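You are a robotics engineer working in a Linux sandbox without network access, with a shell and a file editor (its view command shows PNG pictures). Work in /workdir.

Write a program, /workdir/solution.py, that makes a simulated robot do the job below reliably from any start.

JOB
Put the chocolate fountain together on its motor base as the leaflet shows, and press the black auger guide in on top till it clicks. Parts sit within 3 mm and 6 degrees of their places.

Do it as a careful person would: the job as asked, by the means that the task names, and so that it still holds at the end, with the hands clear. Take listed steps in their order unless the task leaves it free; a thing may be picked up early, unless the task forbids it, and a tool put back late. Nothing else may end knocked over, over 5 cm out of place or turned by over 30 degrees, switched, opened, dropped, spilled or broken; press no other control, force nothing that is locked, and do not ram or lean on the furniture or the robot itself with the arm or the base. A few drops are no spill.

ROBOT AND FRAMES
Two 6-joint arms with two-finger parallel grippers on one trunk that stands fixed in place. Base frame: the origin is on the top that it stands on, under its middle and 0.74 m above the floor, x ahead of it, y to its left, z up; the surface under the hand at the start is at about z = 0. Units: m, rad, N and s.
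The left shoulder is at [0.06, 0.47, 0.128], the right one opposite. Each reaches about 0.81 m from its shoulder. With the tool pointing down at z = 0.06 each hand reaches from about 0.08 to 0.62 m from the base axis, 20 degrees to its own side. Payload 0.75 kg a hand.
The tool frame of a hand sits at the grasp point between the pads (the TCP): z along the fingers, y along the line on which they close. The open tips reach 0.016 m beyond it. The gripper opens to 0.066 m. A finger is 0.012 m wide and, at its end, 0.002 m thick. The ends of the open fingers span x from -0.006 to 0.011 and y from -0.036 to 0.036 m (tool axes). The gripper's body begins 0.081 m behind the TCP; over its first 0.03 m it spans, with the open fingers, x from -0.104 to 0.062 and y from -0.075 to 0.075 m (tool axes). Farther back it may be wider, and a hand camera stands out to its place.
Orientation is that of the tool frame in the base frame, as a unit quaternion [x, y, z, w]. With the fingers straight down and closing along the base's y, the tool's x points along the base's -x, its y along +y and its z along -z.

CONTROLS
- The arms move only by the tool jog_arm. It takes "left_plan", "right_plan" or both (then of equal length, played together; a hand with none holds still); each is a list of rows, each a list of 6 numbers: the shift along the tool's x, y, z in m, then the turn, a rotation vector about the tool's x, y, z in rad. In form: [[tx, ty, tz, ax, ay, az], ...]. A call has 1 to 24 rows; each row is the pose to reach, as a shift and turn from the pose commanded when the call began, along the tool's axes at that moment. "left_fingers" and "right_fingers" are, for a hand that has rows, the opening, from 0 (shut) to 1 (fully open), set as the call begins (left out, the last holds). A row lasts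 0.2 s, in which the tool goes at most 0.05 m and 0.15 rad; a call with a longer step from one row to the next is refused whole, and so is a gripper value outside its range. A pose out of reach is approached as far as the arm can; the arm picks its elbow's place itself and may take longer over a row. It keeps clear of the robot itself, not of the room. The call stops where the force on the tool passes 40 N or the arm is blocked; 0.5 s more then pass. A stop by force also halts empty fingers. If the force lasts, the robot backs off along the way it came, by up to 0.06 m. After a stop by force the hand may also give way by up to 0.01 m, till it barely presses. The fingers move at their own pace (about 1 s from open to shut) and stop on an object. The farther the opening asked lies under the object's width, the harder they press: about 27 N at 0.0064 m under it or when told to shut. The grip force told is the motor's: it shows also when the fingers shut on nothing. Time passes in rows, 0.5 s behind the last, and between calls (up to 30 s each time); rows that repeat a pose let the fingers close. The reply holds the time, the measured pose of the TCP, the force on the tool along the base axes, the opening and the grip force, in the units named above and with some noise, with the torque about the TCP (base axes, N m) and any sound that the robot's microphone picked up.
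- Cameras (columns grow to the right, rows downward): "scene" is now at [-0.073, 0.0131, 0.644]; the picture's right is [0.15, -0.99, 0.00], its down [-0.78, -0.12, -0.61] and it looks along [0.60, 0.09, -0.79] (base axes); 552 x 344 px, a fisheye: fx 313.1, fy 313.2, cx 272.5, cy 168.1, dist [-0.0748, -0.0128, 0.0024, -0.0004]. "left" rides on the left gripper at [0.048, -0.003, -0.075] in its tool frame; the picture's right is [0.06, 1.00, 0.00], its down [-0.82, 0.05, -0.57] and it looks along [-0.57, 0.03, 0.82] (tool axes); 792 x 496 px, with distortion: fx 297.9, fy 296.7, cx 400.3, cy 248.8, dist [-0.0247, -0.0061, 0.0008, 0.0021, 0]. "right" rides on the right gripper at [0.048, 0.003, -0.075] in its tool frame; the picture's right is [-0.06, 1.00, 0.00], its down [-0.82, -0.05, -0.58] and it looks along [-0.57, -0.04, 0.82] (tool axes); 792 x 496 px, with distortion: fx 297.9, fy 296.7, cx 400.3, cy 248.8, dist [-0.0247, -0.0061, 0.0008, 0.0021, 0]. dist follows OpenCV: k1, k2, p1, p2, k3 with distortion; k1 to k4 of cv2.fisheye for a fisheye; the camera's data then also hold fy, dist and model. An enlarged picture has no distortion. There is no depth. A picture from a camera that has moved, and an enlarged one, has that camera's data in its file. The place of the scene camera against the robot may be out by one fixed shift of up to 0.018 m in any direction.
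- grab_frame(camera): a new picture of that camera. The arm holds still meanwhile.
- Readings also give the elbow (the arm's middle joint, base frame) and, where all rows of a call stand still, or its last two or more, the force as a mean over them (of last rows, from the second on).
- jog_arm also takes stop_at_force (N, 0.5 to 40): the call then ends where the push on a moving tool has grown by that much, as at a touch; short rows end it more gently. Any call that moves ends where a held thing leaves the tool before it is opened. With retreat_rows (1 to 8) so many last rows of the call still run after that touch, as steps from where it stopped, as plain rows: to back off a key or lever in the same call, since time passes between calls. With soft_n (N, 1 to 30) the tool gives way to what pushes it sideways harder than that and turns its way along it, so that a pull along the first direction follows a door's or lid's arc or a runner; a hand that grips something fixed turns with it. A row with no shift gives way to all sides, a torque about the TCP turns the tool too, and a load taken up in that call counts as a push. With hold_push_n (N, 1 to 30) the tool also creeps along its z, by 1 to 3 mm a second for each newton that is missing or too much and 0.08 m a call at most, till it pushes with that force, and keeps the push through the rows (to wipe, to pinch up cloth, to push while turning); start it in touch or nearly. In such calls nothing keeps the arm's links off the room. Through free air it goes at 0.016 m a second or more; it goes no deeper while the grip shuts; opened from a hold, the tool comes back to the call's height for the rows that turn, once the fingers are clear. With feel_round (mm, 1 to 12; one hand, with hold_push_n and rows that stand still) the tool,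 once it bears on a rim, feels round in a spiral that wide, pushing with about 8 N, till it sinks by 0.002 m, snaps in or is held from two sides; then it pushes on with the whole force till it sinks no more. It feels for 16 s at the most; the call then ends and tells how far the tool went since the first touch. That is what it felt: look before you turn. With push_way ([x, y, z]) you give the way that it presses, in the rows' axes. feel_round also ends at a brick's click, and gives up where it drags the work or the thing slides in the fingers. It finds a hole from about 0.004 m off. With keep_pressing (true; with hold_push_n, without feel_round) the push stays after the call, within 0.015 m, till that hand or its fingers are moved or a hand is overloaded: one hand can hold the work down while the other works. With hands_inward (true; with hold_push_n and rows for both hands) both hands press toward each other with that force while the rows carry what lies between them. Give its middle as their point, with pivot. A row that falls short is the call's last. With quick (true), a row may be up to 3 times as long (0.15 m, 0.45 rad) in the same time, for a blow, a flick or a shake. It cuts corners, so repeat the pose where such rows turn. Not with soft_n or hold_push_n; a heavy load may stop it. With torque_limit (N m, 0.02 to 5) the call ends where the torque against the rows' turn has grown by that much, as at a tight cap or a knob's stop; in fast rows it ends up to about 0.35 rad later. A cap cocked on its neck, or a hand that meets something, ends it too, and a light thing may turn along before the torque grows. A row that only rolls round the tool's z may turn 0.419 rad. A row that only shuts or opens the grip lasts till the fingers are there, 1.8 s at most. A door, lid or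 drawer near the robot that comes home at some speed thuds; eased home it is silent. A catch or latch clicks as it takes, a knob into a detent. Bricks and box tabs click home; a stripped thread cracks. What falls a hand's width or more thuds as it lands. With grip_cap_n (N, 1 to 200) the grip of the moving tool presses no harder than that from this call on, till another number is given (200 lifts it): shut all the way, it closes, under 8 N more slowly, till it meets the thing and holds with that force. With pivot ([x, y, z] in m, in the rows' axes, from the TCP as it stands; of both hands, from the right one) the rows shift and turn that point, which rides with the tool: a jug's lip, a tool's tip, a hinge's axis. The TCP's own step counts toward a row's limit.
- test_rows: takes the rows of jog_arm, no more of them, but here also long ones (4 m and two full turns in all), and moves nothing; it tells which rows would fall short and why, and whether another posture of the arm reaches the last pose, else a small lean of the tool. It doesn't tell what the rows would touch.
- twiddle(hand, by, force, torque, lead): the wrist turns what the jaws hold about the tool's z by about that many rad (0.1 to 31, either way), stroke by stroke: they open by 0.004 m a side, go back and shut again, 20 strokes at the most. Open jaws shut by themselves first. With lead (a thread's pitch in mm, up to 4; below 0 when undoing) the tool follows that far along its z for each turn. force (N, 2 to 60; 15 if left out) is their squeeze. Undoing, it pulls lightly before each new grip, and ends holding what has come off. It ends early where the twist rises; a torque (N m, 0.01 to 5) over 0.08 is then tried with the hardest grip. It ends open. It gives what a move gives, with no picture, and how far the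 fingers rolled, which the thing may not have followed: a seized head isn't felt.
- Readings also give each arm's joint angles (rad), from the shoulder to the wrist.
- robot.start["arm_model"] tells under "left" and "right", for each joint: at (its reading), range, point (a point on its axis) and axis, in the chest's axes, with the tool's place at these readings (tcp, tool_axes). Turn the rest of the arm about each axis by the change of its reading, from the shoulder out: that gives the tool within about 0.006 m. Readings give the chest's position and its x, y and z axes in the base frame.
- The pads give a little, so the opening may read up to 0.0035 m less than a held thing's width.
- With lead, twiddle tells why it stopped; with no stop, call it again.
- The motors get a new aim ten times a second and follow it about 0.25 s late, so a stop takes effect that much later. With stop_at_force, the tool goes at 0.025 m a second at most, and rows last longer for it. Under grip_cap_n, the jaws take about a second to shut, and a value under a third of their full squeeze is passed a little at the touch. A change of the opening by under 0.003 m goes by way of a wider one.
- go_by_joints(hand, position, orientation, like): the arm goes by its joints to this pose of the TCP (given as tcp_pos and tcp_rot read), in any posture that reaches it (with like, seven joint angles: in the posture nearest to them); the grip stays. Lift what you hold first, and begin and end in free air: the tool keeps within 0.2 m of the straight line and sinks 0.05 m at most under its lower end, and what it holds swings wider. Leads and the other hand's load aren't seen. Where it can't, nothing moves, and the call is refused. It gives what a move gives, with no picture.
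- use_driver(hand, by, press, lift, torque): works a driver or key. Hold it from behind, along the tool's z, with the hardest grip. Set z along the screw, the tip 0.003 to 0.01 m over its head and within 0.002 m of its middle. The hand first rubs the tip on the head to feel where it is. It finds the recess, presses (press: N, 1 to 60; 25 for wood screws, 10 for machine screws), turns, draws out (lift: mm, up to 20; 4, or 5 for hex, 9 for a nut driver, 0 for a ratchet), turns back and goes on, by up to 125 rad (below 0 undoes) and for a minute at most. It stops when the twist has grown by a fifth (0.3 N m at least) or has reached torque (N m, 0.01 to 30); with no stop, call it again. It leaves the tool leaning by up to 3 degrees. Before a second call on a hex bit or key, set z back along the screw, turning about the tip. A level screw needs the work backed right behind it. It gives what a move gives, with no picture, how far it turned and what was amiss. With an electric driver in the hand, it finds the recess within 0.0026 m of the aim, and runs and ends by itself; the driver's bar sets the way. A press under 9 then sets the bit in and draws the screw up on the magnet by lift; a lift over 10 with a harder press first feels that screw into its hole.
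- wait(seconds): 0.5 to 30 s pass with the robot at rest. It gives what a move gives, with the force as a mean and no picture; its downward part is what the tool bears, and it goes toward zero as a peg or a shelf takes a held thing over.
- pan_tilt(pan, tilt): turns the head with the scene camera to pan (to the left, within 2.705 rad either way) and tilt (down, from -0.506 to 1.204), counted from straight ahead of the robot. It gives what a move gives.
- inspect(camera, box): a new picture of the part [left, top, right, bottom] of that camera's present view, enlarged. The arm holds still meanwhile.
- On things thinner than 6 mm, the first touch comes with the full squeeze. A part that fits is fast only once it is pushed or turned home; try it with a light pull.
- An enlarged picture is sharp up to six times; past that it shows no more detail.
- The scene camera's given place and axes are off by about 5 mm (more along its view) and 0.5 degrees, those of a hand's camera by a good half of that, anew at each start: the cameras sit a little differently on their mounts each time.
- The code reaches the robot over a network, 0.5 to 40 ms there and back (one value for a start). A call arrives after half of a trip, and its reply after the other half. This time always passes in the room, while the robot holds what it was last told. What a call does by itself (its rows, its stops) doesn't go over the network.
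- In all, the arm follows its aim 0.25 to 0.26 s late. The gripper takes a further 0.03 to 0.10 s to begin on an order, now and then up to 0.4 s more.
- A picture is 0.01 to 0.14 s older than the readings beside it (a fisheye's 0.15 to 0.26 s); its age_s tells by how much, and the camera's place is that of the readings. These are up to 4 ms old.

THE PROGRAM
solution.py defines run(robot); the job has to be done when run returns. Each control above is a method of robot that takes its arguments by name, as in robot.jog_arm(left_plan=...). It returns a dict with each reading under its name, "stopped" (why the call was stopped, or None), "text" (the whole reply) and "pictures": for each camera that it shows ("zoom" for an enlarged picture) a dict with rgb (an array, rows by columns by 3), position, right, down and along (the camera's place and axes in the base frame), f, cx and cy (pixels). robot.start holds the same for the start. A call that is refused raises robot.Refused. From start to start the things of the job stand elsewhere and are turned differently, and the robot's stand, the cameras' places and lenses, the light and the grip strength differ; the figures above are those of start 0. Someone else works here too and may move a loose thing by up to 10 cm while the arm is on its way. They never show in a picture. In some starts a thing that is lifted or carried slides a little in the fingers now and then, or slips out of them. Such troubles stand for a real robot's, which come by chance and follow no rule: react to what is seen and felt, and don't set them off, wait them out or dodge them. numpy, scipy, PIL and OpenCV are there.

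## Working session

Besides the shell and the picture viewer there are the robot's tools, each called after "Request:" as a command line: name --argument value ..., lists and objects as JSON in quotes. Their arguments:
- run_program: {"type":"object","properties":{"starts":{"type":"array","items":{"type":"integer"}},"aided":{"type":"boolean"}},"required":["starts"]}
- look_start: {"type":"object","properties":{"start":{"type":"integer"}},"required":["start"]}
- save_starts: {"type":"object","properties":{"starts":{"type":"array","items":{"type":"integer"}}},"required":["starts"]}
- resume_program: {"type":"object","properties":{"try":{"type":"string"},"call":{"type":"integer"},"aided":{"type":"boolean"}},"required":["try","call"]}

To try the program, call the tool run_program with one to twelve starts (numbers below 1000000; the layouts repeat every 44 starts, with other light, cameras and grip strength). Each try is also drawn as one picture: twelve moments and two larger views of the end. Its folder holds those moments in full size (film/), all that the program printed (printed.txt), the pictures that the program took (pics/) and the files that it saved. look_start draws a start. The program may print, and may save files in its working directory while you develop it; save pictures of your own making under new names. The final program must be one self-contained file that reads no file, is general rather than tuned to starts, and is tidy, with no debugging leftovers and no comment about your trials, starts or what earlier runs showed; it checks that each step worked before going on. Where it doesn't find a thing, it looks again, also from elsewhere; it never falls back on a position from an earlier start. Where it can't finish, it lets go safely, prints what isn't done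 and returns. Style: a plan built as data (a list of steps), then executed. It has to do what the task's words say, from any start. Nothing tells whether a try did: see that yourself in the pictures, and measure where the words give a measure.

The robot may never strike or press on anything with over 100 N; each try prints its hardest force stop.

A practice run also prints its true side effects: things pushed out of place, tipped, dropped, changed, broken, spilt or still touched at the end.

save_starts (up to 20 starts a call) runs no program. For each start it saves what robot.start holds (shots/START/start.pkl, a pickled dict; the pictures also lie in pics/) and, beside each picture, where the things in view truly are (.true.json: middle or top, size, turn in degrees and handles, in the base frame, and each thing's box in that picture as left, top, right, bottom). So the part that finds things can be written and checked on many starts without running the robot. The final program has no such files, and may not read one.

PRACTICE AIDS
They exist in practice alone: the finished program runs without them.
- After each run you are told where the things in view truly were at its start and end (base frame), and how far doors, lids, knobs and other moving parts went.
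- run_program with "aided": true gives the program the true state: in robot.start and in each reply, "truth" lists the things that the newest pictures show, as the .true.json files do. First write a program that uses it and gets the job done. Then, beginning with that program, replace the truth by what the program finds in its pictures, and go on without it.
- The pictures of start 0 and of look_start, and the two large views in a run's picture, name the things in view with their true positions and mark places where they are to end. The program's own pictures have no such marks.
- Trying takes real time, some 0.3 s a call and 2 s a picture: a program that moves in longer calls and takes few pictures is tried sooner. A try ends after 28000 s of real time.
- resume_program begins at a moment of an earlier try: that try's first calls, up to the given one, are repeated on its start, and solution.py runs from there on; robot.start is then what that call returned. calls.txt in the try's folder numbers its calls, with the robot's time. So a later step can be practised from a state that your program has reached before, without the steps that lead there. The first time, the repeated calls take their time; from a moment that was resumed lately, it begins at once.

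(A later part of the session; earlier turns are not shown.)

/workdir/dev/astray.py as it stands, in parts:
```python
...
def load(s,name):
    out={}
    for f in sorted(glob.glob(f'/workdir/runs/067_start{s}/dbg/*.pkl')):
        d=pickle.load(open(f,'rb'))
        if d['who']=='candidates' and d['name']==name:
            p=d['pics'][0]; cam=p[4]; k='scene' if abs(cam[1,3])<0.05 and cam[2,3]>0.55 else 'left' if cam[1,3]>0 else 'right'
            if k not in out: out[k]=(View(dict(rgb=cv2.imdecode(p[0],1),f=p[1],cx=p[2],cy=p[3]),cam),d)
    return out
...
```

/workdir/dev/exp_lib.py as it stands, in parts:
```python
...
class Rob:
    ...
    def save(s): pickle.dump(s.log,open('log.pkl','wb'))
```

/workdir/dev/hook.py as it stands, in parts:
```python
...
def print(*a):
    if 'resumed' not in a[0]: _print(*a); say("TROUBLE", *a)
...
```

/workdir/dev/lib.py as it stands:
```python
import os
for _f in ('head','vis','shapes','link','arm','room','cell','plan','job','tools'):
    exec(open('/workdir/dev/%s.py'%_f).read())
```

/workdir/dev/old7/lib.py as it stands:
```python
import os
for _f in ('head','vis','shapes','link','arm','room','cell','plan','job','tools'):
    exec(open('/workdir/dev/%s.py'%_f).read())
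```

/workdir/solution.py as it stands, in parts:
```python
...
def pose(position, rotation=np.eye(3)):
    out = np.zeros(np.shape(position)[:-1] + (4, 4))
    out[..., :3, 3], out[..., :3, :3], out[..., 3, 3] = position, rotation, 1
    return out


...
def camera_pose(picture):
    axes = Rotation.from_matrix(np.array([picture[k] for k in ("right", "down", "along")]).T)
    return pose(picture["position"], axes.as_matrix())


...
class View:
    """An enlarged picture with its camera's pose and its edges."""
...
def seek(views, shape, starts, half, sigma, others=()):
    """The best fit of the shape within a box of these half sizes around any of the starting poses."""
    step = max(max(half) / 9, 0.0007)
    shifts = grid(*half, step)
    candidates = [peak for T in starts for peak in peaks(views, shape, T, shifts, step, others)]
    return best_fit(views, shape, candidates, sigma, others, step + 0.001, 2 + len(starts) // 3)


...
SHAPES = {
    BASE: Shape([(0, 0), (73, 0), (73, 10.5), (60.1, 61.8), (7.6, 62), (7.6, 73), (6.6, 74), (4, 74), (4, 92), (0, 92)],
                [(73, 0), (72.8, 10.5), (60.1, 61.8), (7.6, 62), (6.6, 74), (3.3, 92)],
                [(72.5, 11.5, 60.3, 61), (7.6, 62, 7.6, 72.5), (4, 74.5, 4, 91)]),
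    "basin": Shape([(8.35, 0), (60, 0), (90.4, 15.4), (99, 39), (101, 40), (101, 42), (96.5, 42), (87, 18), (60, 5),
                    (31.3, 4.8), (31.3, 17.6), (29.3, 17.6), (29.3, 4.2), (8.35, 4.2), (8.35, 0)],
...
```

Request:
run_program --starts '[105,109,110,111,113,114,115,116,118,119,120,122]' --aided false

```text
start 105: the program ran to its end; ended at 585 s after 511 calls; force stops 0; side effects: none; picture: runs/076_start105/film.png
truly, at the start (base frame, m): fountain motor base middle [0.225, 0.032, 0.046], turned -96.0 degrees; fountain basin middle [0.398, 0.271, 0.021], turned -90.0 degrees; auger middle [0.207, 0.276, 0.083], turned -116.0 degrees; fountain column middle [0.154, 0.171, 0.074], turned 56.0 degrees; large tier middle [0.219, -0.171, 0.017], turned 177.0 degrees; medium tier middle [0.414, -0.102, 0.017], turned 71.0 degrees; small tier middle [0.252, -0.322, 0.017], turned 161.0 degrees; crown middle [0.365, 0.052, 0.011], turned -86.0 degrees; auger guide middle [0.453, 0.033, 0.017], turned -140.0 degrees; purple tea tin middle [0.345, -0.44, 0.03], turned -65.0 degrees; auger stand middle [0.207, 0.276, 0.015], turned -116.0 degrees; green tea tin middle [0.435, -0.44, 0.03], turned -92.0 degrees; leaflet middle [0.619, 0.01, 0.133], turned -90.0 degrees; red tea tin middle [0.345, -0.525, 0.03], turned -74.0 degrees; yellow tea tin middle [0.435, -0.525, 0.03], turned -101.0 degrees; tea scoop middle [0.245, -0.53, 0.009], turned -90.0 degrees
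truly, at the end (base frame, m): fountain motor base middle [0.225, 0.032, 0.046], turned -96.0 degrees; fountain basin middle [0.225, 0.031, 0.083], turned -120.0 degrees; auger middle [0.225, 0.032, 0.145], turned -82.0 degrees; fountain column middle [0.225, 0.031, 0.14], turned 53.0 degrees; large tier middle [0.225, 0.032, 0.124], turned 165.0 degrees; medium tier middle [0.225, 0.031, 0.15], turned 87.0 degrees; small tier middle [0.225, 0.031, 0.176], turned 148.0 degrees; crown middle [0.225, 0.031, 0.211], turned -39.0 degrees; auger guide middle [0.225, 0.031, 0.223], turned 176.0 degrees; purple tea tin middle [0.345, -0.44, 0.03], turned -65.0 degrees; auger stand middle [0.207, 0.277, 0.015], turned -116.0 degrees; green tea tin middle [0.435, -0.44, 0.03], turned -92.0 degrees; red tea tin middle [0.345, -0.525, 0.03], turned -74.0 degrees; tea scoop middle [0.245, -0.53, 0.009], turned -90.0 degrees; yellow tea tin middle [0.435, -0.525, 0.03], turned -101.0 degrees; blue tea tin middle [0.345, -0.61, 0.03], turned -83.0 degrees
Done: all parts sit in their places, and the auger guide has clicked.

start 109: the program ran to its end; ended at 611 s after 519 calls; force stops 0; side effects: none; picture: runs/076_start109/film.png
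truly, at the start (base frame, m): fountain motor base middle [0.26, 0.076, 0.046], turned -87.0 degrees; fountain basin middle [0.339, 0.322, 0.021], turned -90.0 degrees; auger middle [0.158, 0.252, 0.083], turned -66.0 degrees; fountain column middle [0.104, 0.044, 0.074], turned 88.0 degrees; large tier middle [0.433, -0.262, 0.017], turned -8.0 degrees; medium tier middle [0.342, -0.084, 0.017], turned -102.0 degrees; small tier middle [0.278, -0.29, 0.017], turned 172.0 degrees; crown middle [-0.008, -0.124, 0.011], turned 8.0 degrees; auger guide middle [0.231, -0.074, 0.017], turned 165.0 degrees; leaflet middle [0.569, 0.06, 0.133], turned -90.0 degrees; purple tea tin middle [0.295, -0.39, 0.03], turned -65.0 degrees; auger stand middle [0.158, 0.252, 0.015], turned -66.0 degrees; green tea tin middle [0.385, -0.39, 0.03], turned -92.0 degrees; red tea tin middle [0.295, -0.475, 0.03], turned -74.0 degrees; yellow tea tin middle [0.385, -0.475, 0.03], turned -101.0 degrees; tea scoop middle [0.195, -0.48, 0.009], turned -90.0 degrees
truly, at the end (base frame, m): fountain motor base middle [0.26, 0.077, 0.046], turned -87.0 degrees; fountain basin middle [0.261, 0.077, 0.083], turned -132.0 degrees; fountain column middle [0.261, 0.077, 0.14], turned 99.0 degrees; large tier middle [0.261, 0.077, 0.124], turned 35.0 degrees; medium tier middle [0.261, 0.077, 0.15], turned -73.0 degrees; small tier middle [0.262, 0.077, 0.176], turned -68.0 degrees; crown middle [0.261, 0.077, 0.211], turned -69.0 degrees; auger guide middle [0.261, 0.077, 0.223], turned -180.0 degrees; purple tea tin middle [0.295, -0.39, 0.03], turned -65.0 degrees; green tea tin middle [0.385, -0.39, 0.03], turned -92.0 degrees; red tea tin middle [0.295, -0.475, 0.03], turned -74.0 degrees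; yellow tea tin middle [0.385, -0.475, 0.03], turned -101.0 degrees; auger stand middle [0.157, 0.249, 0.015], turned -66.0 degrees; tea scoop middle [0.195, -0.48, 0.009], turned -90.0 degrees; blue tea tin middle [0.295, -0.56, 0.03], turned -83.0 degrees; black tea tin middle [0.385, -0.56, 0.03], turned -110.0 degrees
Done: all parts sit in their places, and the auger guide has clicked.

start 110: the program ran to its end; ended at 591 s after 496 calls; force stops 0; side effects: none; picture: runs/076_start110/film.png
truly, at the start (base frame, m): fountain motor base middle [0.339, 0.133, 0.046], turned -90.0 degrees; fountain basin middle [0.344, 0.466, 0.021], turned 4.0 degrees; auger middle [0.157, 0.381, 0.083], turned -71.0 degrees; fountain column middle [0.174, 0.238, 0.074], turned -163.0 degrees; large tier middle [0.37, -0.196, 0.017], turned -76.0 degrees; medium tier middle [0.371, -0.032, 0.017], turned -87.0 degrees; small tier middle [0.079, -0.137, 0.017], turned 24.0 degrees; crown middle [0.098, 0.048, 0.011], turned 82.0 degrees; auger guide middle [0.219, 0.06, 0.017], turned 148.0 degrees; black tea tin middle [0.385, -0.51, 0.03], turned -110.0 degrees; yellow tea tin middle [0.385, -0.425, 0.03], turned -101.0 degrees; blue tea tin middle [0.295, -0.51, 0.03], turned -83.0 degrees; red tea tin middle [0.295, -0.425, 0.03], turned -74.0 degrees; green tea tin middle [0.385, -0.34, 0.03], turned -92.0 degrees; purple tea tin middle [0.295, -0.34, 0.03], turned -65.0 degrees; leaflet middle [0.569, 0.11, 0.133], turned -90.0 degrees
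truly, at the end (base frame, m): fountain motor base middle [0.339, 0.133, 0.046], turned -90.0 degrees; fountain basin middle [0.34, 0.133, 0.083], turned -37.0 degrees; fountain column middle [0.34, 0.133, 0.14], turned -50.0 degrees; large tier middle [0.34, 0.133, 0.124], turned -81.0 degrees; medium tier middle [0.34, 0.133, 0.15], turned -124.0 degrees; small tier middle [0.34, 0.133, 0.176], turned 62.0 degrees; crown middle [0.34, 0.133, 0.211], turned 168.0 degrees; auger guide middle [0.34, 0.133, 0.223], turned 84.0 degrees; purple tea tin middle [0.295, -0.34, 0.03], turned -65.0 degrees; green tea tin middle [0.385, -0.34, 0.03], turned -92.0 degrees; red tea tin middle [0.295, -0.425, 0.03], turned -74.0 degrees; yellow tea tin middle [0.385, -0.425, 0.03], turned -101.0 degrees; auger stand middle [0.153, 0.383, 0.015], turned -71.0 degrees; blue tea tin middle [0.295, -0.51, 0.03], turned -83.0 degrees; black tea tin middle [0.385, -0.51, 0.03], turned -110.0 degrees; tea scoop middle [0.195, -0.43, 0.009], turned -90.0 degrees
Done: all parts sit in their places, and the auger guide has clicked.

start 111: the program ran to its end; ended at 586 s after 482 calls; force stops 0; side effects: none; picture: runs/076_start111/film.png
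truly, at the start (base frame, m): fountain motor base middle [0.232, 0.085, 0.046], turned -99.0 degrees; fountain basin middle [0.339, 0.32, 0.021], turned -92.0 degrees; auger middle [0.152, 0.316, 0.083], turned -70.0 degrees; fountain column middle [0.378, 0.111, 0.074], turned 103.0 degrees; large tier middle [0.301, -0.231, 0.017], turned -91.0 degrees; medium tier middle [0.391, -0.08, 0.017], turned -91.0 degrees; small tier middle [0.124, -0.256, 0.017], turned 175.0 degrees; crown middle [0.095, -0.072, 0.011], turned 103.0 degrees; auger guide middle [0.205, -0.069, 0.017], turned 47.0 degrees; purple tea tin middle [0.295, -0.39, 0.03], turned -65.0 degrees; leaflet middle [0.569, 0.06, 0.133], turned -90.0 degrees; green tea tin middle [0.385, -0.39, 0.03], turned -92.0 degrees; auger stand middle [0.152, 0.316, 0.015], turned -70.0 degrees; red tea tin middle [0.295, -0.475, 0.03], turned -74.0 degrees; yellow tea tin middle [0.385, -0.475, 0.03], turned -101.0 degrees; tea scoop middle [0.195, -0.48, 0.009], turned -90.0 degrees
truly, at the end (base frame, m): fountain motor base middle [0.232, 0.085, 0.046], turned -99.0 degrees; fountain basin middle [0.232, 0.084, 0.083], turned -123.0 degrees; auger middle [0.232, 0.085, 0.145], turned -80.0 degrees; fountain column middle [0.233, 0.084, 0.14], turned 60.0 degrees; large tier middle [0.233, 0.084, 0.124], turned -46.0 degrees; medium tier middle [0.233, 0.084, 0.15], turned -87.0 degrees; small tier middle [0.232, 0.084, 0.176], turned 169.0 degrees; crown middle [0.233, 0.084, 0.211], turned 147.0 degrees; auger guide middle [0.233, 0.084, 0.223], turned 76.0 degrees; purple tea tin middle [0.295, -0.39, 0.03], turned -65.0 degrees; green tea tin middle [0.385, -0.39, 0.03], turned -92.0 degrees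; red tea tin middle [0.295, -0.475, 0.03], turned -74.0 degrees; auger stand middle [0.15, 0.316, 0.015], turned -70.0 degrees; yellow tea tin middle [0.385, -0.475, 0.03], turned -101.0 degrees; tea scoop middle [0.195, -0.48, 0.009], turned -90.0 degrees; blue tea tin middle [0.295, -0.56, 0.03], turned -83.0 degrees
Done: all parts sit in their places, and the auger guide has clicked.

start 113: the program ran to its end; ended at 583 s after 479 calls; force stops 0; side effects: none; picture: runs/076_start113/film.png
truly, at the start (base frame, m): fountain motor base middle [0.238, 0.17, 0.046], turned -174.0 degrees; fountain basin middle [0.386, 0.44, 0.021], turned -176.0 degrees; auger middle [0.216, 0.389, 0.083], turned -94.0 degrees; fountain column middle [0.1, 0.267, 0.074], turned -77.0 degrees; large tier middle [0.434, -0.196, 0.017], turned 89.0 degrees; medium tier middle [0.379, -0.029, 0.017], turned -93.0 degrees; small tier middle [0.212, -0.15, 0.017], turned -56.0 degrees; crown middle [0.433, 0.107, 0.011], turned -119.0 degrees; auger guide middle [0.357, 0.081, 0.017], turned -167.0 degrees; auger stand middle [0.216, 0.389, 0.015], turned -94.0 degrees; leaflet middle [0.619, 0.11, 0.133], turned -90.0 degrees; purple tea tin middle [0.345, -0.34, 0.03], turned -65.0 degrees; green tea tin middle [0.435, -0.34, 0.03], turned -92.0 degrees; red tea tin middle [0.345, -0.425, 0.03], turned -74.0 degrees; yellow tea tin middle [0.435, -0.425, 0.03], turned -101.0 degrees
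truly, at the end (base frame, m): fountain motor base middle [0.238, 0.17, 0.046], turned -174.0 degrees; fountain basin middle [0.238, 0.17, 0.083], turned 122.0 degrees; fountain column middle [0.239, 0.17, 0.14], turned 44.0 degrees; large tier middle [0.239, 0.171, 0.124], turned -136.0 degrees; medium tier middle [0.239, 0.17, 0.15], turned -122.0 degrees; small tier middle [0.239, 0.17, 0.176], turned -86.0 degrees; crown middle [0.238, 0.17, 0.211], turned -149.0 degrees; auger guide middle [0.239, 0.17, 0.223], turned 180.0 degrees; auger stand middle [0.216, 0.39, 0.015], turned -94.0 degrees; purple tea tin middle [0.345, -0.34, 0.03], turned -65.0 degrees; red tea tin middle [0.345, -0.425, 0.03], turned -74.0 degrees; green tea tin middle [0.435, -0.34, 0.03], turned -92.0 degrees; tea scoop middle [0.245, -0.43, 0.009], turned -90.0 degrees; yellow tea tin middle [0.435, -0.425, 0.03], turned -101.0 degrees; blue tea tin middle [0.345, -0.51, 0.03], turned -83.0 degrees; black tea tin middle [0.435, -0.51, 0.03], turned -110.0 degrees
Done: all parts sit in their places, and the auger guide has clicked.

start 114: the program ran to its end; ended at 567 s after 483 calls; force stops 0; side effects: none; picture: runs/076_start114/film.png
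truly, at the start (base frame, m): fountain motor base middle [0.21, 0.037, 0.046], turned 60.0 degrees; fountain basin middle [0.392, 0.376, 0.021], turned -86.0 degrees; auger middle [0.186, 0.362, 0.083], turned -90.0 degrees; fountain column middle [0.261, 0.198, 0.074], turned 58.0 degrees; large tier middle [0.41, -0.161, 0.017], turned -89.0 degrees; medium tier middle [0.446, -0.013, 0.017], turned -89.0 degrees; small tier middle [0.237, -0.27, 0.017], turned 3.0 degrees; crown middle [0.415, 0.204, 0.011], turned -82.0 degrees; auger guide middle [0.382, 0.097, 0.017], turned -20.0 degrees; purple tea tin middle [0.345, -0.34, 0.03], turned -65.0 degrees; green tea tin middle [0.435, -0.34, 0.03], turned -92.0 degrees; auger stand middle [0.186, 0.362, 0.015], turned -90.0 degrees; leaflet middle [0.619, 0.11, 0.133], turned -90.0 degrees; red tea tin middle [0.345, -0.425, 0.03], turned -74.0 degrees; yellow tea tin middle [0.435, -0.425, 0.03], turned -101.0 degrees; tea scoop middle [0.245, -0.43, 0.009], turned -90.0 degrees
truly, at the end (base frame, m): fountain motor base middle [0.21, 0.036, 0.046], turned 60.0 degrees; fountain basin middle [0.21, 0.036, 0.083], turned -135.0 degrees; auger middle [0.21, 0.036, 0.145], turned -105.0 degrees; fountain column middle [0.21, 0.036, 0.14], turned 77.0 degrees; large tier middle [0.209, 0.036, 0.124], turned -56.0 degrees; medium tier middle [0.21, 0.036, 0.15], turned -100.0 degrees; small tier middle [0.21, 0.036, 0.176], turned -24.0 degrees; crown middle [0.21, 0.036, 0.211], turned -139.0 degrees; auger guide middle [0.21, 0.036, 0.223], turned -18.0 degrees; purple tea tin middle [0.345, -0.34, 0.03], turned -65.0 degrees; red tea tin middle [0.345, -0.425, 0.03], turned -74.0 degrees; auger stand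 middle [0.186, 0.366, 0.015], turned -90.0 degrees; tea scoop middle [0.245, -0.43, 0.009], turned -90.0 degrees; green tea tin middle [0.435, -0.34, 0.03], turned -92.0 degrees; yellow tea tin middle [0.435, -0.425, 0.03], turned -101.0 degrees; blue tea tin middle [0.345, -0.51, 0.03], turned -83.0 degrees
Done: all parts sit in their places, and the auger guide has clicked.

start 115: the program ran to its end; ended at 651 s after 546 calls; force stops 0; side effects: none; picture: runs/076_start115/film.png
truly, at the start (base frame, m): fountain motor base middle [0.273, 0.037, 0.046], turned -86.0 degrees; fountain basin middle [0.348, 0.245, 0.021], turned -85.0 degrees; auger middle [0.053, 0.238, 0.083], turned -116.0 degrees; fountain column middle [0.125, -0.051, 0.074], turned -131.0 degrees; large tier middle [0.278, -0.302, 0.017], turned -87.0 degrees; medium tier middle [0.368, -0.143, 0.017], turned -94.0 degrees; small tier middle [0.098, -0.271, 0.017], turned -167.0 degrees; crown middle [0.243, -0.16, 0.011], turned 70.0 degrees; auger guide middle [0.15, 0.075, 0.017], turned -100.0 degrees; green tea tin middle [0.385, -0.44, 0.03], turned -92.0 degrees; purple tea tin middle [0.295, -0.44, 0.03], turned -65.0 degrees; yellow tea tin middle [0.385, -0.525, 0.03], turned -101.0 degrees; red tea tin middle [0.295, -0.525, 0.03], turned -74.0 degrees; leaflet middle [0.569, 0.01, 0.133], turned -90.0 degrees; tea scoop middle [0.195, -0.53, 0.009], turned -90.0 degrees; black tea tin middle [0.385, -0.61, 0.03], turned -110.0 degrees
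truly, at the end (base frame, m): fountain motor base middle [0.273, 0.037, 0.046], turned -86.0 degrees; fountain basin middle [0.273, 0.037, 0.083], turned -116.0 degrees; fountain column middle [0.273, 0.038, 0.14], turned -114.0 degrees; large tier middle [0.273, 0.038, 0.124], turned -81.0 degrees; medium tier middle [0.273, 0.038, 0.15], turned -75.0 degrees; small tier middle [0.273, 0.038, 0.176], turned 123.0 degrees; crown middle [0.273, 0.038, 0.211], turned 106.0 degrees; auger guide middle [0.273, 0.038, 0.223], turned -141.0 degrees; purple tea tin middle [0.295, -0.44, 0.03], turned -65.0 degrees; green tea tin middle [0.385, -0.44, 0.03], turned -92.0 degrees; red tea tin middle [0.295, -0.525, 0.03], turned -74.0 degrees; yellow tea tin middle [0.385, -0.525, 0.03], turned -101.0 degrees; tea scoop middle [0.195, -0.53, 0.009], turned -90.0 degrees; blue tea tin middle [0.295, -0.61, 0.03], turned -83.0 degrees; black tea tin middle [0.385, -0.61, 0.03], turned -110.0 degrees; auger stand middle [0.053, 0.24, 0.015], turned -116.0 degrees
Trouble: the small tier isn't where it was.
Done: all parts sit in their places, and the auger guide has clicked.

start 116: the program ran to its end; ended at 641 s after 549 calls; force stops 0; side effects: none; picture: runs/076_start116/film.png
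truly, at the start (base frame, m): fountain motor base middle [0.289, 0.038, 0.046], turned -93.0 degrees; fountain basin middle [0.384, 0.236, 0.021], turned -91.0 degrees; auger middle [0.2, 0.234, 0.083], turned -92.0 degrees; fountain column middle [0.083, 0.102, 0.074], turned 117.0 degrees; large tier middle [0.433, -0.301, 0.017], turned -8.0 degrees; medium tier middle [0.44, -0.122, 0.017], turned -83.0 degrees; small tier middle [0.229, -0.355, 0.017], turned 111.0 degrees; crown middle [0.119, -0.161, 0.011], turned 130.0 degrees; auger guide middle [0.45, 0.011, 0.017], turned 172.0 degrees; leaflet middle [0.619, 0.01, 0.133], turned -90.0 degrees; auger stand middle [0.2, 0.234, 0.015], turned -92.0 degrees; purple tea tin middle [0.345, -0.44, 0.03], turned -65.0 degrees; green tea tin middle [0.435, -0.44, 0.03], turned -92.0 degrees; red tea tin middle [0.345, -0.525, 0.03], turned -74.0 degrees; tea scoop middle [0.245, -0.53, 0.009], turned -90.0 degrees; yellow tea tin middle [0.435, -0.525, 0.03], turned -101.0 degrees
truly, at the end (base frame, m): fountain motor base middle [0.289, 0.038, 0.046], turned -93.0 degrees; fountain basin middle [0.289, 0.038, 0.083], turned -120.0 degrees; auger middle [0.29, 0.038, 0.145], turned -116.0 degrees; fountain column middle [0.29, 0.039, 0.14], turned 86.0 degrees; large tier middle [0.29, 0.039, 0.124], turned 52.0 degrees; medium tier middle [0.29, 0.039, 0.15], turned -68.0 degrees; small tier middle [0.29, 0.039, 0.176], turned 113.0 degrees; crown middle [0.289, 0.039, 0.211], turned 144.0 degrees; auger guide middle [0.29, 0.039, 0.223], turned 141.0 degrees; purple tea tin middle [0.345, -0.44, 0.03], turned -65.0 degrees; green tea tin middle [0.435, -0.44, 0.03], turned -92.0 degrees; auger stand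 middle [0.198, 0.234, 0.015], turned -92.0 degrees; red tea tin middle [0.345, -0.525, 0.03], turned -74.0 degrees; yellow tea tin middle [0.435, -0.525, 0.03], turned -101.0 degrees; tea scoop middle [0.245, -0.53, 0.009], turned -90.0 degrees; blue tea tin middle [0.345, -0.61, 0.03], turned -83.0 degrees
Trouble: the large tier isn't where it was.
Done: all parts sit in their places, and the auger guide has clicked.

start 118: the program ran to its end; ended at 606 s after 534 calls; force stops 0; side effects: none; picture: runs/076_start118/film.png
truly, at the start (base frame, m): fountain motor base middle [0.343, 0.015, 0.046], turned -87.0 degrees; fountain basin middle [0.396, 0.268, 0.021], turned -85.0 degrees; auger middle [0.216, 0.318, 0.083], turned -85.0 degrees; fountain column middle [0.098, -0.09, 0.074], turned 69.0 degrees; large tier middle [0.386, -0.305, 0.017], turned -169.0 degrees; medium tier middle [0.44, -0.115, 0.017], turned -90.0 degrees; small tier middle [0.177, -0.301, 0.017], turned -146.0 degrees; crown middle [0.268, -0.15, 0.011], turned 131.0 degrees; auger guide middle [0.475, 0.101, 0.017], turned -58.0 degrees; auger stand middle [0.216, 0.318, 0.015], turned -85.0 degrees; leaflet middle [0.619, 0.01, 0.133], turned -90.0 degrees; purple tea tin middle [0.345, -0.44, 0.03], turned -65.0 degrees
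truly, at the end (base frame, m): fountain motor base middle [0.343, 0.015, 0.046], turned -87.0 degrees; fountain basin middle [0.344, 0.015, 0.083], turned -117.0 degrees; auger middle [0.343, 0.015, 0.145], turned -62.0 degrees; fountain column middle [0.344, 0.015, 0.14], turned 96.0 degrees; large tier middle [0.344, 0.015, 0.124], turned -119.0 degrees; medium tier middle [0.344, 0.016, 0.15], turned -90.0 degrees; small tier middle [0.344, 0.015, 0.176], turned 127.0 degrees; crown middle [0.344, 0.015, 0.211], turned 158.0 degrees; auger guide middle [0.344, 0.015, 0.223], turned -39.0 degrees; purple tea tin middle [0.345, -0.44, 0.03], turned -65.0 degrees; auger stand middle [0.214, 0.321, 0.015], turned -85.0 degrees; green tea tin middle [0.435, -0.44, 0.03], turned -92.0 degrees; red tea tin middle [0.345, -0.525, 0.03], turned -74.0 degrees; yellow tea tin middle [0.435, -0.525, 0.03], turned -101.0 degrees; tea scoop middle [0.245, -0.53, 0.009], turned -90.0 degrees; blue tea tin middle [0.345, -0.61, 0.03], turned -83.0 degrees
Trouble: the right arm didn't get there: stopped in row 8 (right hand): the held thing left the tool; the commanded pose is now the measured one.
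Done: all parts sit in their places, and the auger guide has clicked.

start 119: the program ran to its end; ended at 591 s after 496 calls; force stops 0; side effects: none; picture: runs/076_start119/film.png
truly, at the start (base frame, m): fountain motor base middle [0.287, 0.101, 0.046], turned 158.0 degrees; fountain basin middle [0.305, 0.31, 0.021], turned -90.0 degrees; auger middle [0.099, 0.343, 0.083], turned -117.0 degrees; fountain column middle [0.058, 0.095, 0.074], turned -55.0 degrees; large tier middle [0.294, -0.227, 0.017], turned -92.0 degrees; medium tier middle [0.335, -0.078, 0.017], turned -90.0 degrees; small tier middle [0.005, -0.273, 0.017], turned -152.0 degrees; crown middle [0.132, -0.114, 0.011], turned 33.0 degrees; auger guide middle [0.044, -0.079, 0.017], turned 138.0 degrees; leaflet middle [0.519, 0.06, 0.133], turned -90.0 degrees; purple tea tin middle [0.245, -0.39, 0.03], turned -65.0 degrees; green tea tin middle [0.335, -0.39, 0.03], turned -92.0 degrees; auger stand middle [0.099, 0.343, 0.015], turned -117.0 degrees
truly, at the end (base frame, m): fountain motor base middle [0.287, 0.101, 0.046], turned 158.0 degrees; fountain basin middle [0.288, 0.101, 0.083], turned -119.0 degrees; fountain column middle [0.288, 0.101, 0.14], turned -29.0 degrees; large tier middle [0.288, 0.101, 0.124], turned -92.0 degrees; medium tier middle [0.288, 0.101, 0.15], turned -52.0 degrees; small tier middle [0.288, 0.102, 0.176], turned 84.0 degrees; crown middle [0.288, 0.101, 0.211], turned 44.0 degrees; auger guide middle [0.288, 0.101, 0.223], turned -103.0 degrees; green tea tin middle [0.335, -0.39, 0.03], turned -92.0 degrees; purple tea tin middle [0.245, -0.39, 0.03], turned -65.0 degrees; yellow tea tin middle [0.335, -0.475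, 0.03], turned -101.0 degrees; red tea tin middle [0.245, -0.475, 0.03], turned -74.0 degrees; auger stand middle [0.098, 0.343, 0.015], turned -117.0 degrees; black tea tin middle [0.335, -0.56, 0.03], turned -110.0 degrees; blue tea tin middle [0.245, -0.56, 0.03], turned -83.0 degrees; tea scoop middle [0.145, -0.48, 0.009], turned -90.0 degrees
Done: all parts sit in their places, and the auger guide has clicked.

start 120: the program ran to its end; ended at 623 s after 527 calls; force stops 0; side effects: none; picture: runs/076_start120/film.png
truly, at the start (base frame, m): fountain motor base middle [0.299, -0.011, 0.046], turned -83.0 degrees; fountain basin middle [0.388, 0.251, 0.021], turned -178.0 degrees; auger middle [0.153, 0.274, 0.083], turned -91.0 degrees; fountain column middle [0.192, 0.183, 0.074], turned 72.0 degrees; large tier middle [0.412, -0.29, 0.017], turned -91.0 degrees; medium tier middle [0.44, -0.115, 0.017], turned -90.0 degrees; small tier middle [0.26, -0.231, 0.017], turned -94.0 degrees; crown middle [0.144, -0.05, 0.011], turned -172.0 degrees; auger guide middle [0.163, -0.134, 0.017], turned 41.0 degrees; purple tea tin middle [0.345, -0.44, 0.03], turned -65.0 degrees; green tea tin middle [0.435, -0.44, 0.03], turned -92.0 degrees; leaflet middle [0.619, 0.01, 0.133], turned -90.0 degrees; auger stand middle [0.153, 0.274, 0.015], turned -91.0 degrees; red tea tin middle [0.345, -0.525, 0.03], turned -74.0 degrees; yellow tea tin middle [0.435, -0.525, 0.03], turned -101.0 degrees; tea scoop middle [0.245, -0.53, 0.009], turned -90.0 degrees
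truly, at the end (base frame, m): fountain motor base middle [0.297, -0.008, 0.046], turned -83.0 degrees; fountain basin middle [0.297, -0.008, 0.083], turned 149.0 degrees; fountain column middle [0.297, -0.007, 0.14], turned 53.0 degrees; large tier middle [0.297, -0.008, 0.124], turned -42.0 degrees; medium tier middle [0.297, -0.007, 0.15], turned -107.0 degrees; small tier middle [0.297, -0.007, 0.176], turned -110.0 degrees; crown middle [0.297, -0.007, 0.211], turned -99.0 degrees; auger guide middle [0.297, -0.007, 0.223], turned 99.0 degrees; purple tea tin middle [0.345, -0.44, 0.03], turned -65.0 degrees; green tea tin middle [0.435, -0.44, 0.03], turned -92.0 degrees; red tea tin middle [0.345, -0.525, 0.03], turned -74.0 degrees; auger stand middle [0.152, 0.275, 0.015], turned -91.0 degrees; yellow tea tin middle [0.435, -0.525, 0.03], turned -101.0 degrees; tea scoop middle [0.245, -0.53, 0.009], turned -90.0 degrees; blue tea tin middle [0.345, -0.61, 0.03], turned -83.0 degrees; black tea tin middle [0.435, -0.61, 0.03], turned -110.0 degrees
Trouble: the large tier isn't where it was.
Done: all parts sit in their places, and the auger guide has clicked.

start 122: the program ran to its end; ended at 577 s after 490 calls; force stops 0; side effects: none; picture: runs/076_start122/film.png
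truly, at the start (base frame, m): fountain motor base middle [0.294, 0.102, 0.046], turned -87.0 degrees; fountain basin middle [0.392, 0.319, 0.021], turned -94.0 degrees; auger middle [0.104, 0.297, 0.083], turned -56.0 degrees; fountain column middle [0.244, -0.051, 0.074], turned -5.0 degrees; large tier middle [0.338, -0.241, 0.017], turned -76.0 degrees; medium tier middle [0.437, -0.063, 0.017], turned -102.0 degrees; small tier middle [0.087, -0.148, 0.017], turned -170.0 degrees; crown middle [0.141, 0.134, 0.011], turned 137.0 degrees; auger guide middle [0.176, -0.052, 0.017], turned 119.0 degrees; leaflet middle [0.619, 0.06, 0.133], turned -90.0 degrees; purple tea tin middle [0.345, -0.39, 0.03], turned -65.0 degrees; green tea tin middle [0.435, -0.39, 0.03], turned -92.0 degrees; auger stand middle [0.104, 0.297, 0.015], turned -56.0 degrees; red tea tin middle [0.345, -0.475, 0.03], turned -74.0 degrees; yellow tea tin middle [0.435, -0.475, 0.03], turned -101.0 degrees; tea scoop middle [0.245, -0.48, 0.009], turned -90.0 degrees
truly, at the end (base frame, m): fountain motor base middle [0.294, 0.102, 0.046], turned -87.0 degrees; fountain basin middle [0.295, 0.102, 0.083], turned -121.0 degrees; fountain column middle [0.295, 0.103, 0.14], turned 9.0 degrees; large tier middle [0.295, 0.103, 0.124], turned 16.0 degrees; medium tier middle [0.295, 0.102, 0.15], turned -73.0 degrees; small tier middle [0.294, 0.103, 0.176], turned -138.0 degrees; crown middle [0.295, 0.102, 0.211], turned 124.0 degrees; auger guide middle [0.295, 0.103, 0.223], turned 166.0 degrees; purple tea tin middle [0.345, -0.39, 0.03], turned -65.0 degrees; green tea tin middle [0.435, -0.39, 0.03], turned -92.0 degrees; red tea tin middle [0.345, -0.475, 0.03], turned -74.0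 degrees; yellow tea tin middle [0.435, -0.475, 0.03], turned -101.0 degrees; tea scoop middle [0.245, -0.48, 0.009], turned -90.0 degrees; auger stand middle [0.104, 0.297, 0.015], turned -56.0 degrees; blue tea tin middle [0.345, -0.56, 0.03], turned -83.0 degrees; black tea tin middle [0.435, -0.56, 0.03], turned -110.0 degrees
Done: all parts sit in their places, and the auger guide has clicked.
```

```bash
cd /workdir; for r in 076_start118 076_start120; do echo == $r; awk '{print $1,$2,$4}' runs/$r/calls.txt | awk '{ if($3=="inspect"){n++; if(n==1){c=$1;t=$2}} else { if(n>=5) print c,t,n; n=0 } }'; done; ls runs/076_start120/pics | head -12; cat runs/076_start120/pics/$(ls runs/076_start120/pics | grep zoom.json | head -1) | head -c 600; echo; sed -n 296,312p runs/075_start87/calls.txt | tr '\n' ';'
```

```text
== 076_start118
6 12.6 19
421 481.0 12
== 076_start120
6 12.7 19
247 290.3 15
000_left.json
000_left.png
000_right.json
000_right.png
000_scene.json
000_scene.png
008_zoom.json
008_zoom.png
009_zoom.json
009_zoom.png
010_zoom.json
010_zoom.png
{"position": [-0.0787, -0.0001, 0.6367], "right": [-0.0016, -1.0, 0.0], "down": [-0.8416, 0.0013, -0.5402], "along": [0.5402, -0.0009, -0.8416], "f": 239.3, "cx": 513.0, "cy": 513.0, "age_s": 0.183}
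296 356.1 s inspect;297 359.5 s jog_arm;298 360.6 s wait;299 360.6 s inspect;300 362.3 s jog_arm;301 363.4 s wait;302 363.4 s inspect;303 364.9 s jog_arm;304 368.1 s jog_arm;305 368.9 s go_by_joints;306 369.9 s wait;307 371.0 s jog_arm;308 374.5 s jog_arm;309 376.1 s jog_arm;310 376.1 s inspect;311 376.3 s inspect;312 376.6 s inspect;
```

View /workdir/runs/076_start120/film.png

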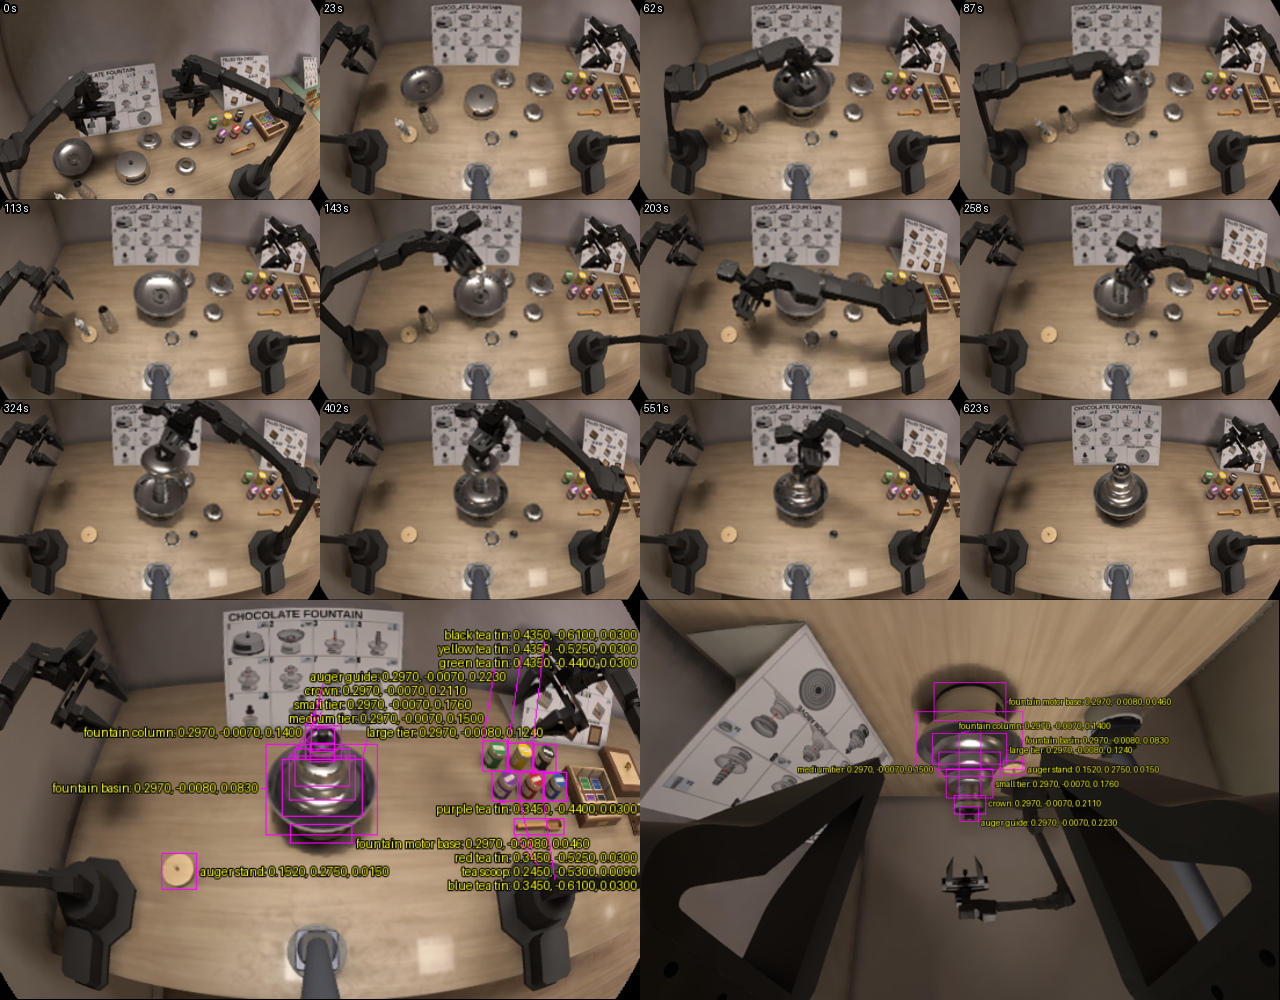

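```bash
cd /workdir; cat dev/t3.py; python3 - <<'E'
import sys,glob,json,numpy as np
sys.dont_write_bytecode=True
from PIL import Image, ImageDraw
import solution as S
run='runs/076_start120'
calls={int(l.split()[0]):l.split()[1] for l in open(run+'/calls.txt')}
T=S.pose(np.array([0.299,-0.011,0.0]))
first=None
for f in sorted(glob.glob(run+'/pics/*_zoom.json')):
    d=json.load(open(f))
    if d['position'][2]<0.6 or d['position'][0]>0: continue
    p={k:(np.array(v) if isinstance(v,list) else v) for k,v in d.items()}; p['rgb']=np.array(Image.open(f[:-4]+'png').convert('RGB'))
    v=S.View(p,S.camera_pose(p))
    n=f.split('/')[-1][:3]
    if first is None:
        fit=S.seek([v],S.SHAPES[S.BASE],[T],(0.02,0.02,0.02),(0.02,)*6)
        if fit.score>0.55 and fit.count>100: first=fit.pose; print('base',n,fit.score,fit.pose[:3,3])
        continue
    B=first@S.pose(S.UP*0.062)
    fit=S.seek([v],S.SHAPES['basin'],[B],(0.007,0.007,0),S.ON_TOWER)
    if fit.score>0.42 and fit.count>150: print(n,calls.get(int(n)),round(fit.score,2),fit.count,np.round((fit.pose[:3,3]-B[:3,3])*1000,1))
E
```

```text
exec(open('/workdir/dev/lib.py').read())
import json,sys
from PIL import Image
def pic(run,n):
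    d=json.load(open(f'/workdir/runs/{run}/pics/{n:03d}_zoom.json')); d['rgb']=np.array(Image.open(f'/workdir/runs/{run}/pics/{n:03d}_zoom.png').convert('RGB')); return d
if __name__=='__main__':
    run='024_start11'
    print({k:v for k,v in pic(run,11).items() if k!='rgb'})
    P=joined([pic(run,n) for n in range(11,17)],800)
    Image.fromarray(np.uint8(P['rgb'])).save('/workdir/v/a.png'); print(P['rgb'].shape)
base 013 0.7490968259194521 [ 0.29935953 -0.0138919  -0.01000766]
113 124.7 0.73 663 [-2.8  3.   0.4]
115 125.8 0.74 651 [-2.8  3.   0.4]
151 171.0 0.62 616 [-2.4  3.1  0.2]
159 184.2 0.59 563 [-2.4  3.1  0.2]
166 191.9 0.59 541 [-2.5  3.   0.2]
175 204.3 0.73 567 [-2.5  3.1  0.3]
177 208.1 0.74 603 [-2.6  3.1  0.2]
213 246.1 0.7 248 [-2.5  3.1  0.1]
220 253.2 0.63 385 [-2.5  3.1  0.2]
227 262.6 0.66 510 [-2.5  3.1  0.3]
234 271.6 0.66 498 [-2.7  3.   0.3]
241 282.9 0.53 569 [-2.8  2.9  0.4]
249 290.9 0.54 566 [-2.7  2.9  0.4]
256 292.4 0.54 569 [-2.6  3.3  0.3]
264 297.2 0.63 583 [-2.6  3.3  0.3]
266 302.4 0.59 476 [-2.5  3.3  0.1]
281 321.8 0.58 473 [-2.5  3.3  0.1]
286 327.1 0.57 206 [-2.5  3.1  0.1]
290 328.7 0.67 425 [-2.5  3.4  0.2]
291 330.9 0.77 359 [-2.7  3.2  0.1]
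295 339.7 0.58 473 [-2.5  3.3  0.1]
324 373.2 0.47 476 [-3.   3.3  0.3]
364 421.8 0.44 647 [-2.8  3.3  0.4]
416 485.7 0.47 647 [-2.8  3.2  0.4]
471 555.4 0.47 647 [-2.8  3.3  0.4]
499 593.9 0.48 300 [-2.3  3.5  0.2]
522 617.6 0.48 644 [-2.5  3.5  0.3]
551 None 0.45 284 [-2.4  3.4  0.2]
```

```bash
cd /workdir; python3 - <<'E'
import glob
from PIL import Image, ImageDraw
rows=[('075_start87',310),('075_start97',289),('076_start118',421)]
M=Image.new('RGB',(220*7,220*3))
for r,(run,c) in enumerate(rows):
    fs=sorted(glob.glob(f'runs/{run}/pics/*_zoom.png'))
    before=[f for f in fs if int(f.split('/')[-1][:3])<c-1][-2:]
    after=[f for f in fs if int(f.split('/')[-1][:3])>=c-1][:7]
    for i,f in enumerate(before+after[-5:]):
        im=Image.open(f).convert('RGB'); im.thumbnail((218,218)); ImageDraw.Draw(im).text((2,2),run[4:]+' '+f.split('/')[-1][:3],fill=(255,255,0)); M.paste(im,(i*220,r*220))
M.save('v/slips.png')
E
```

```text
(no output)
```

View /workdir/v/slips.png

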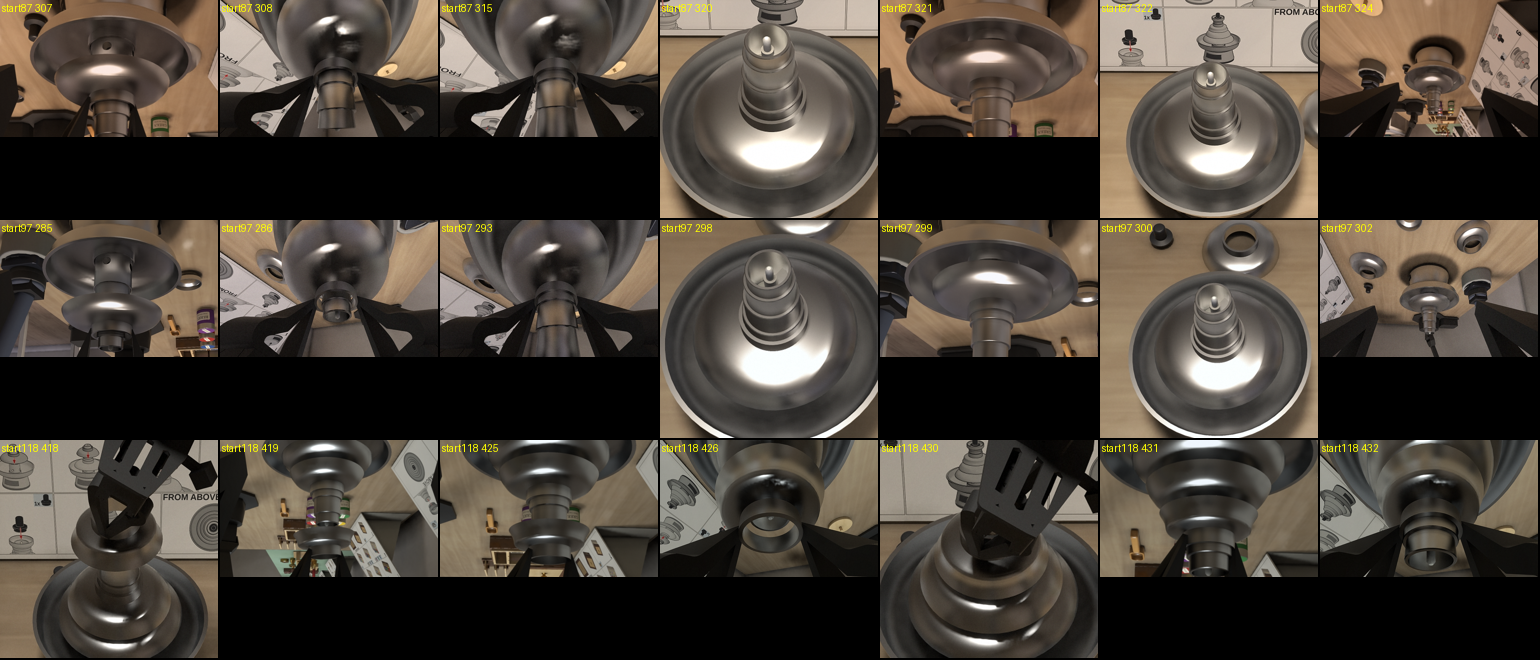

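```bash
cd /workdir; python3 - <<'E'
import glob
from PIL import Image, ImageDraw
rows=[('075_start87',310),('075_start97',289),('076_start118',421)]
M=Image.new('RGB',(220*7,220*3))
for r,(run,c) in enumerate(rows):
    fs=sorted(glob.glob(f'runs/{run}/pics/*_zoom.png'))
    ins=[(int(l.split()[0]),l.split()[1]) for l in open(f'runs/{run}/calls.txt') if 'inspect' in l]
    print(len(fs),len(ins))
    k=[i for i,(n,t) in enumerate(ins) if n==c][0]
    n=7 if r<2 else 12
    for i,j in enumerate([k-2,k-1,k,k+n-3,k+n-2,k+n-1,k+n+1]):
        im=Image.open(fs[j]).convert('RGB'); im.thumbnail((218,218)); ImageDraw.Draw(im).text((2,2),run[4:]+' '+ins[j][1]+' s',fill=(255,255,0)); M.paste(im,(i*220,r*220))
M.save('v/slips.png')
E
sed -n 55,100p runs/076_start120/calls.txt | tr '\n' ';'
```

```text
214 214
199 199
219 219
55 59.9 s inspect;56 60.1 s inspect;57 62.4 s jog_arm;58 63.3 s jog_arm;59 64.4 s wait;60 64.4 s inspect;61 64.5 s inspect;62 64.7 s inspect;63 69.4 s jog_arm;64 70.2 s go_by_joints;65 71.2 s wait;66 71.3 s inspect;67 71.4 s inspect;68 71.5 s inspect;69 73.7 s jog_arm;70 75.5 s jog_arm;71 77.0 s jog_arm;72 78.5 s jog_arm;73 80.3 s jog_arm;74 81.3 s wait;75 81.3 s inspect;76 81.4 s inspect;77 81.5 s inspect;78 83.8 s jog_arm;79 85.5 s jog_arm;80 87.3 s jog_arm;81 89.0 s jog_arm;82 90.8 s jog_arm;83 91.8 s wait;84 91.8 s inspect;85 91.9 s inspect;86 92.0 s inspect;87 95.5 s jog_arm;88 96.2 s go_by_joints;89 97.2 s wait;90 97.3 s inspect;91 97.4 s inspect;92 97.5 s inspect;93 99.0 s jog_arm;94 101.6 s jog_arm;95 105.3 s jog_arm;96 106.4 s wait;97 106.4 s inspect;98 106.5 s inspect;99 107.2 s inspect;100 109.1 s wait;
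```

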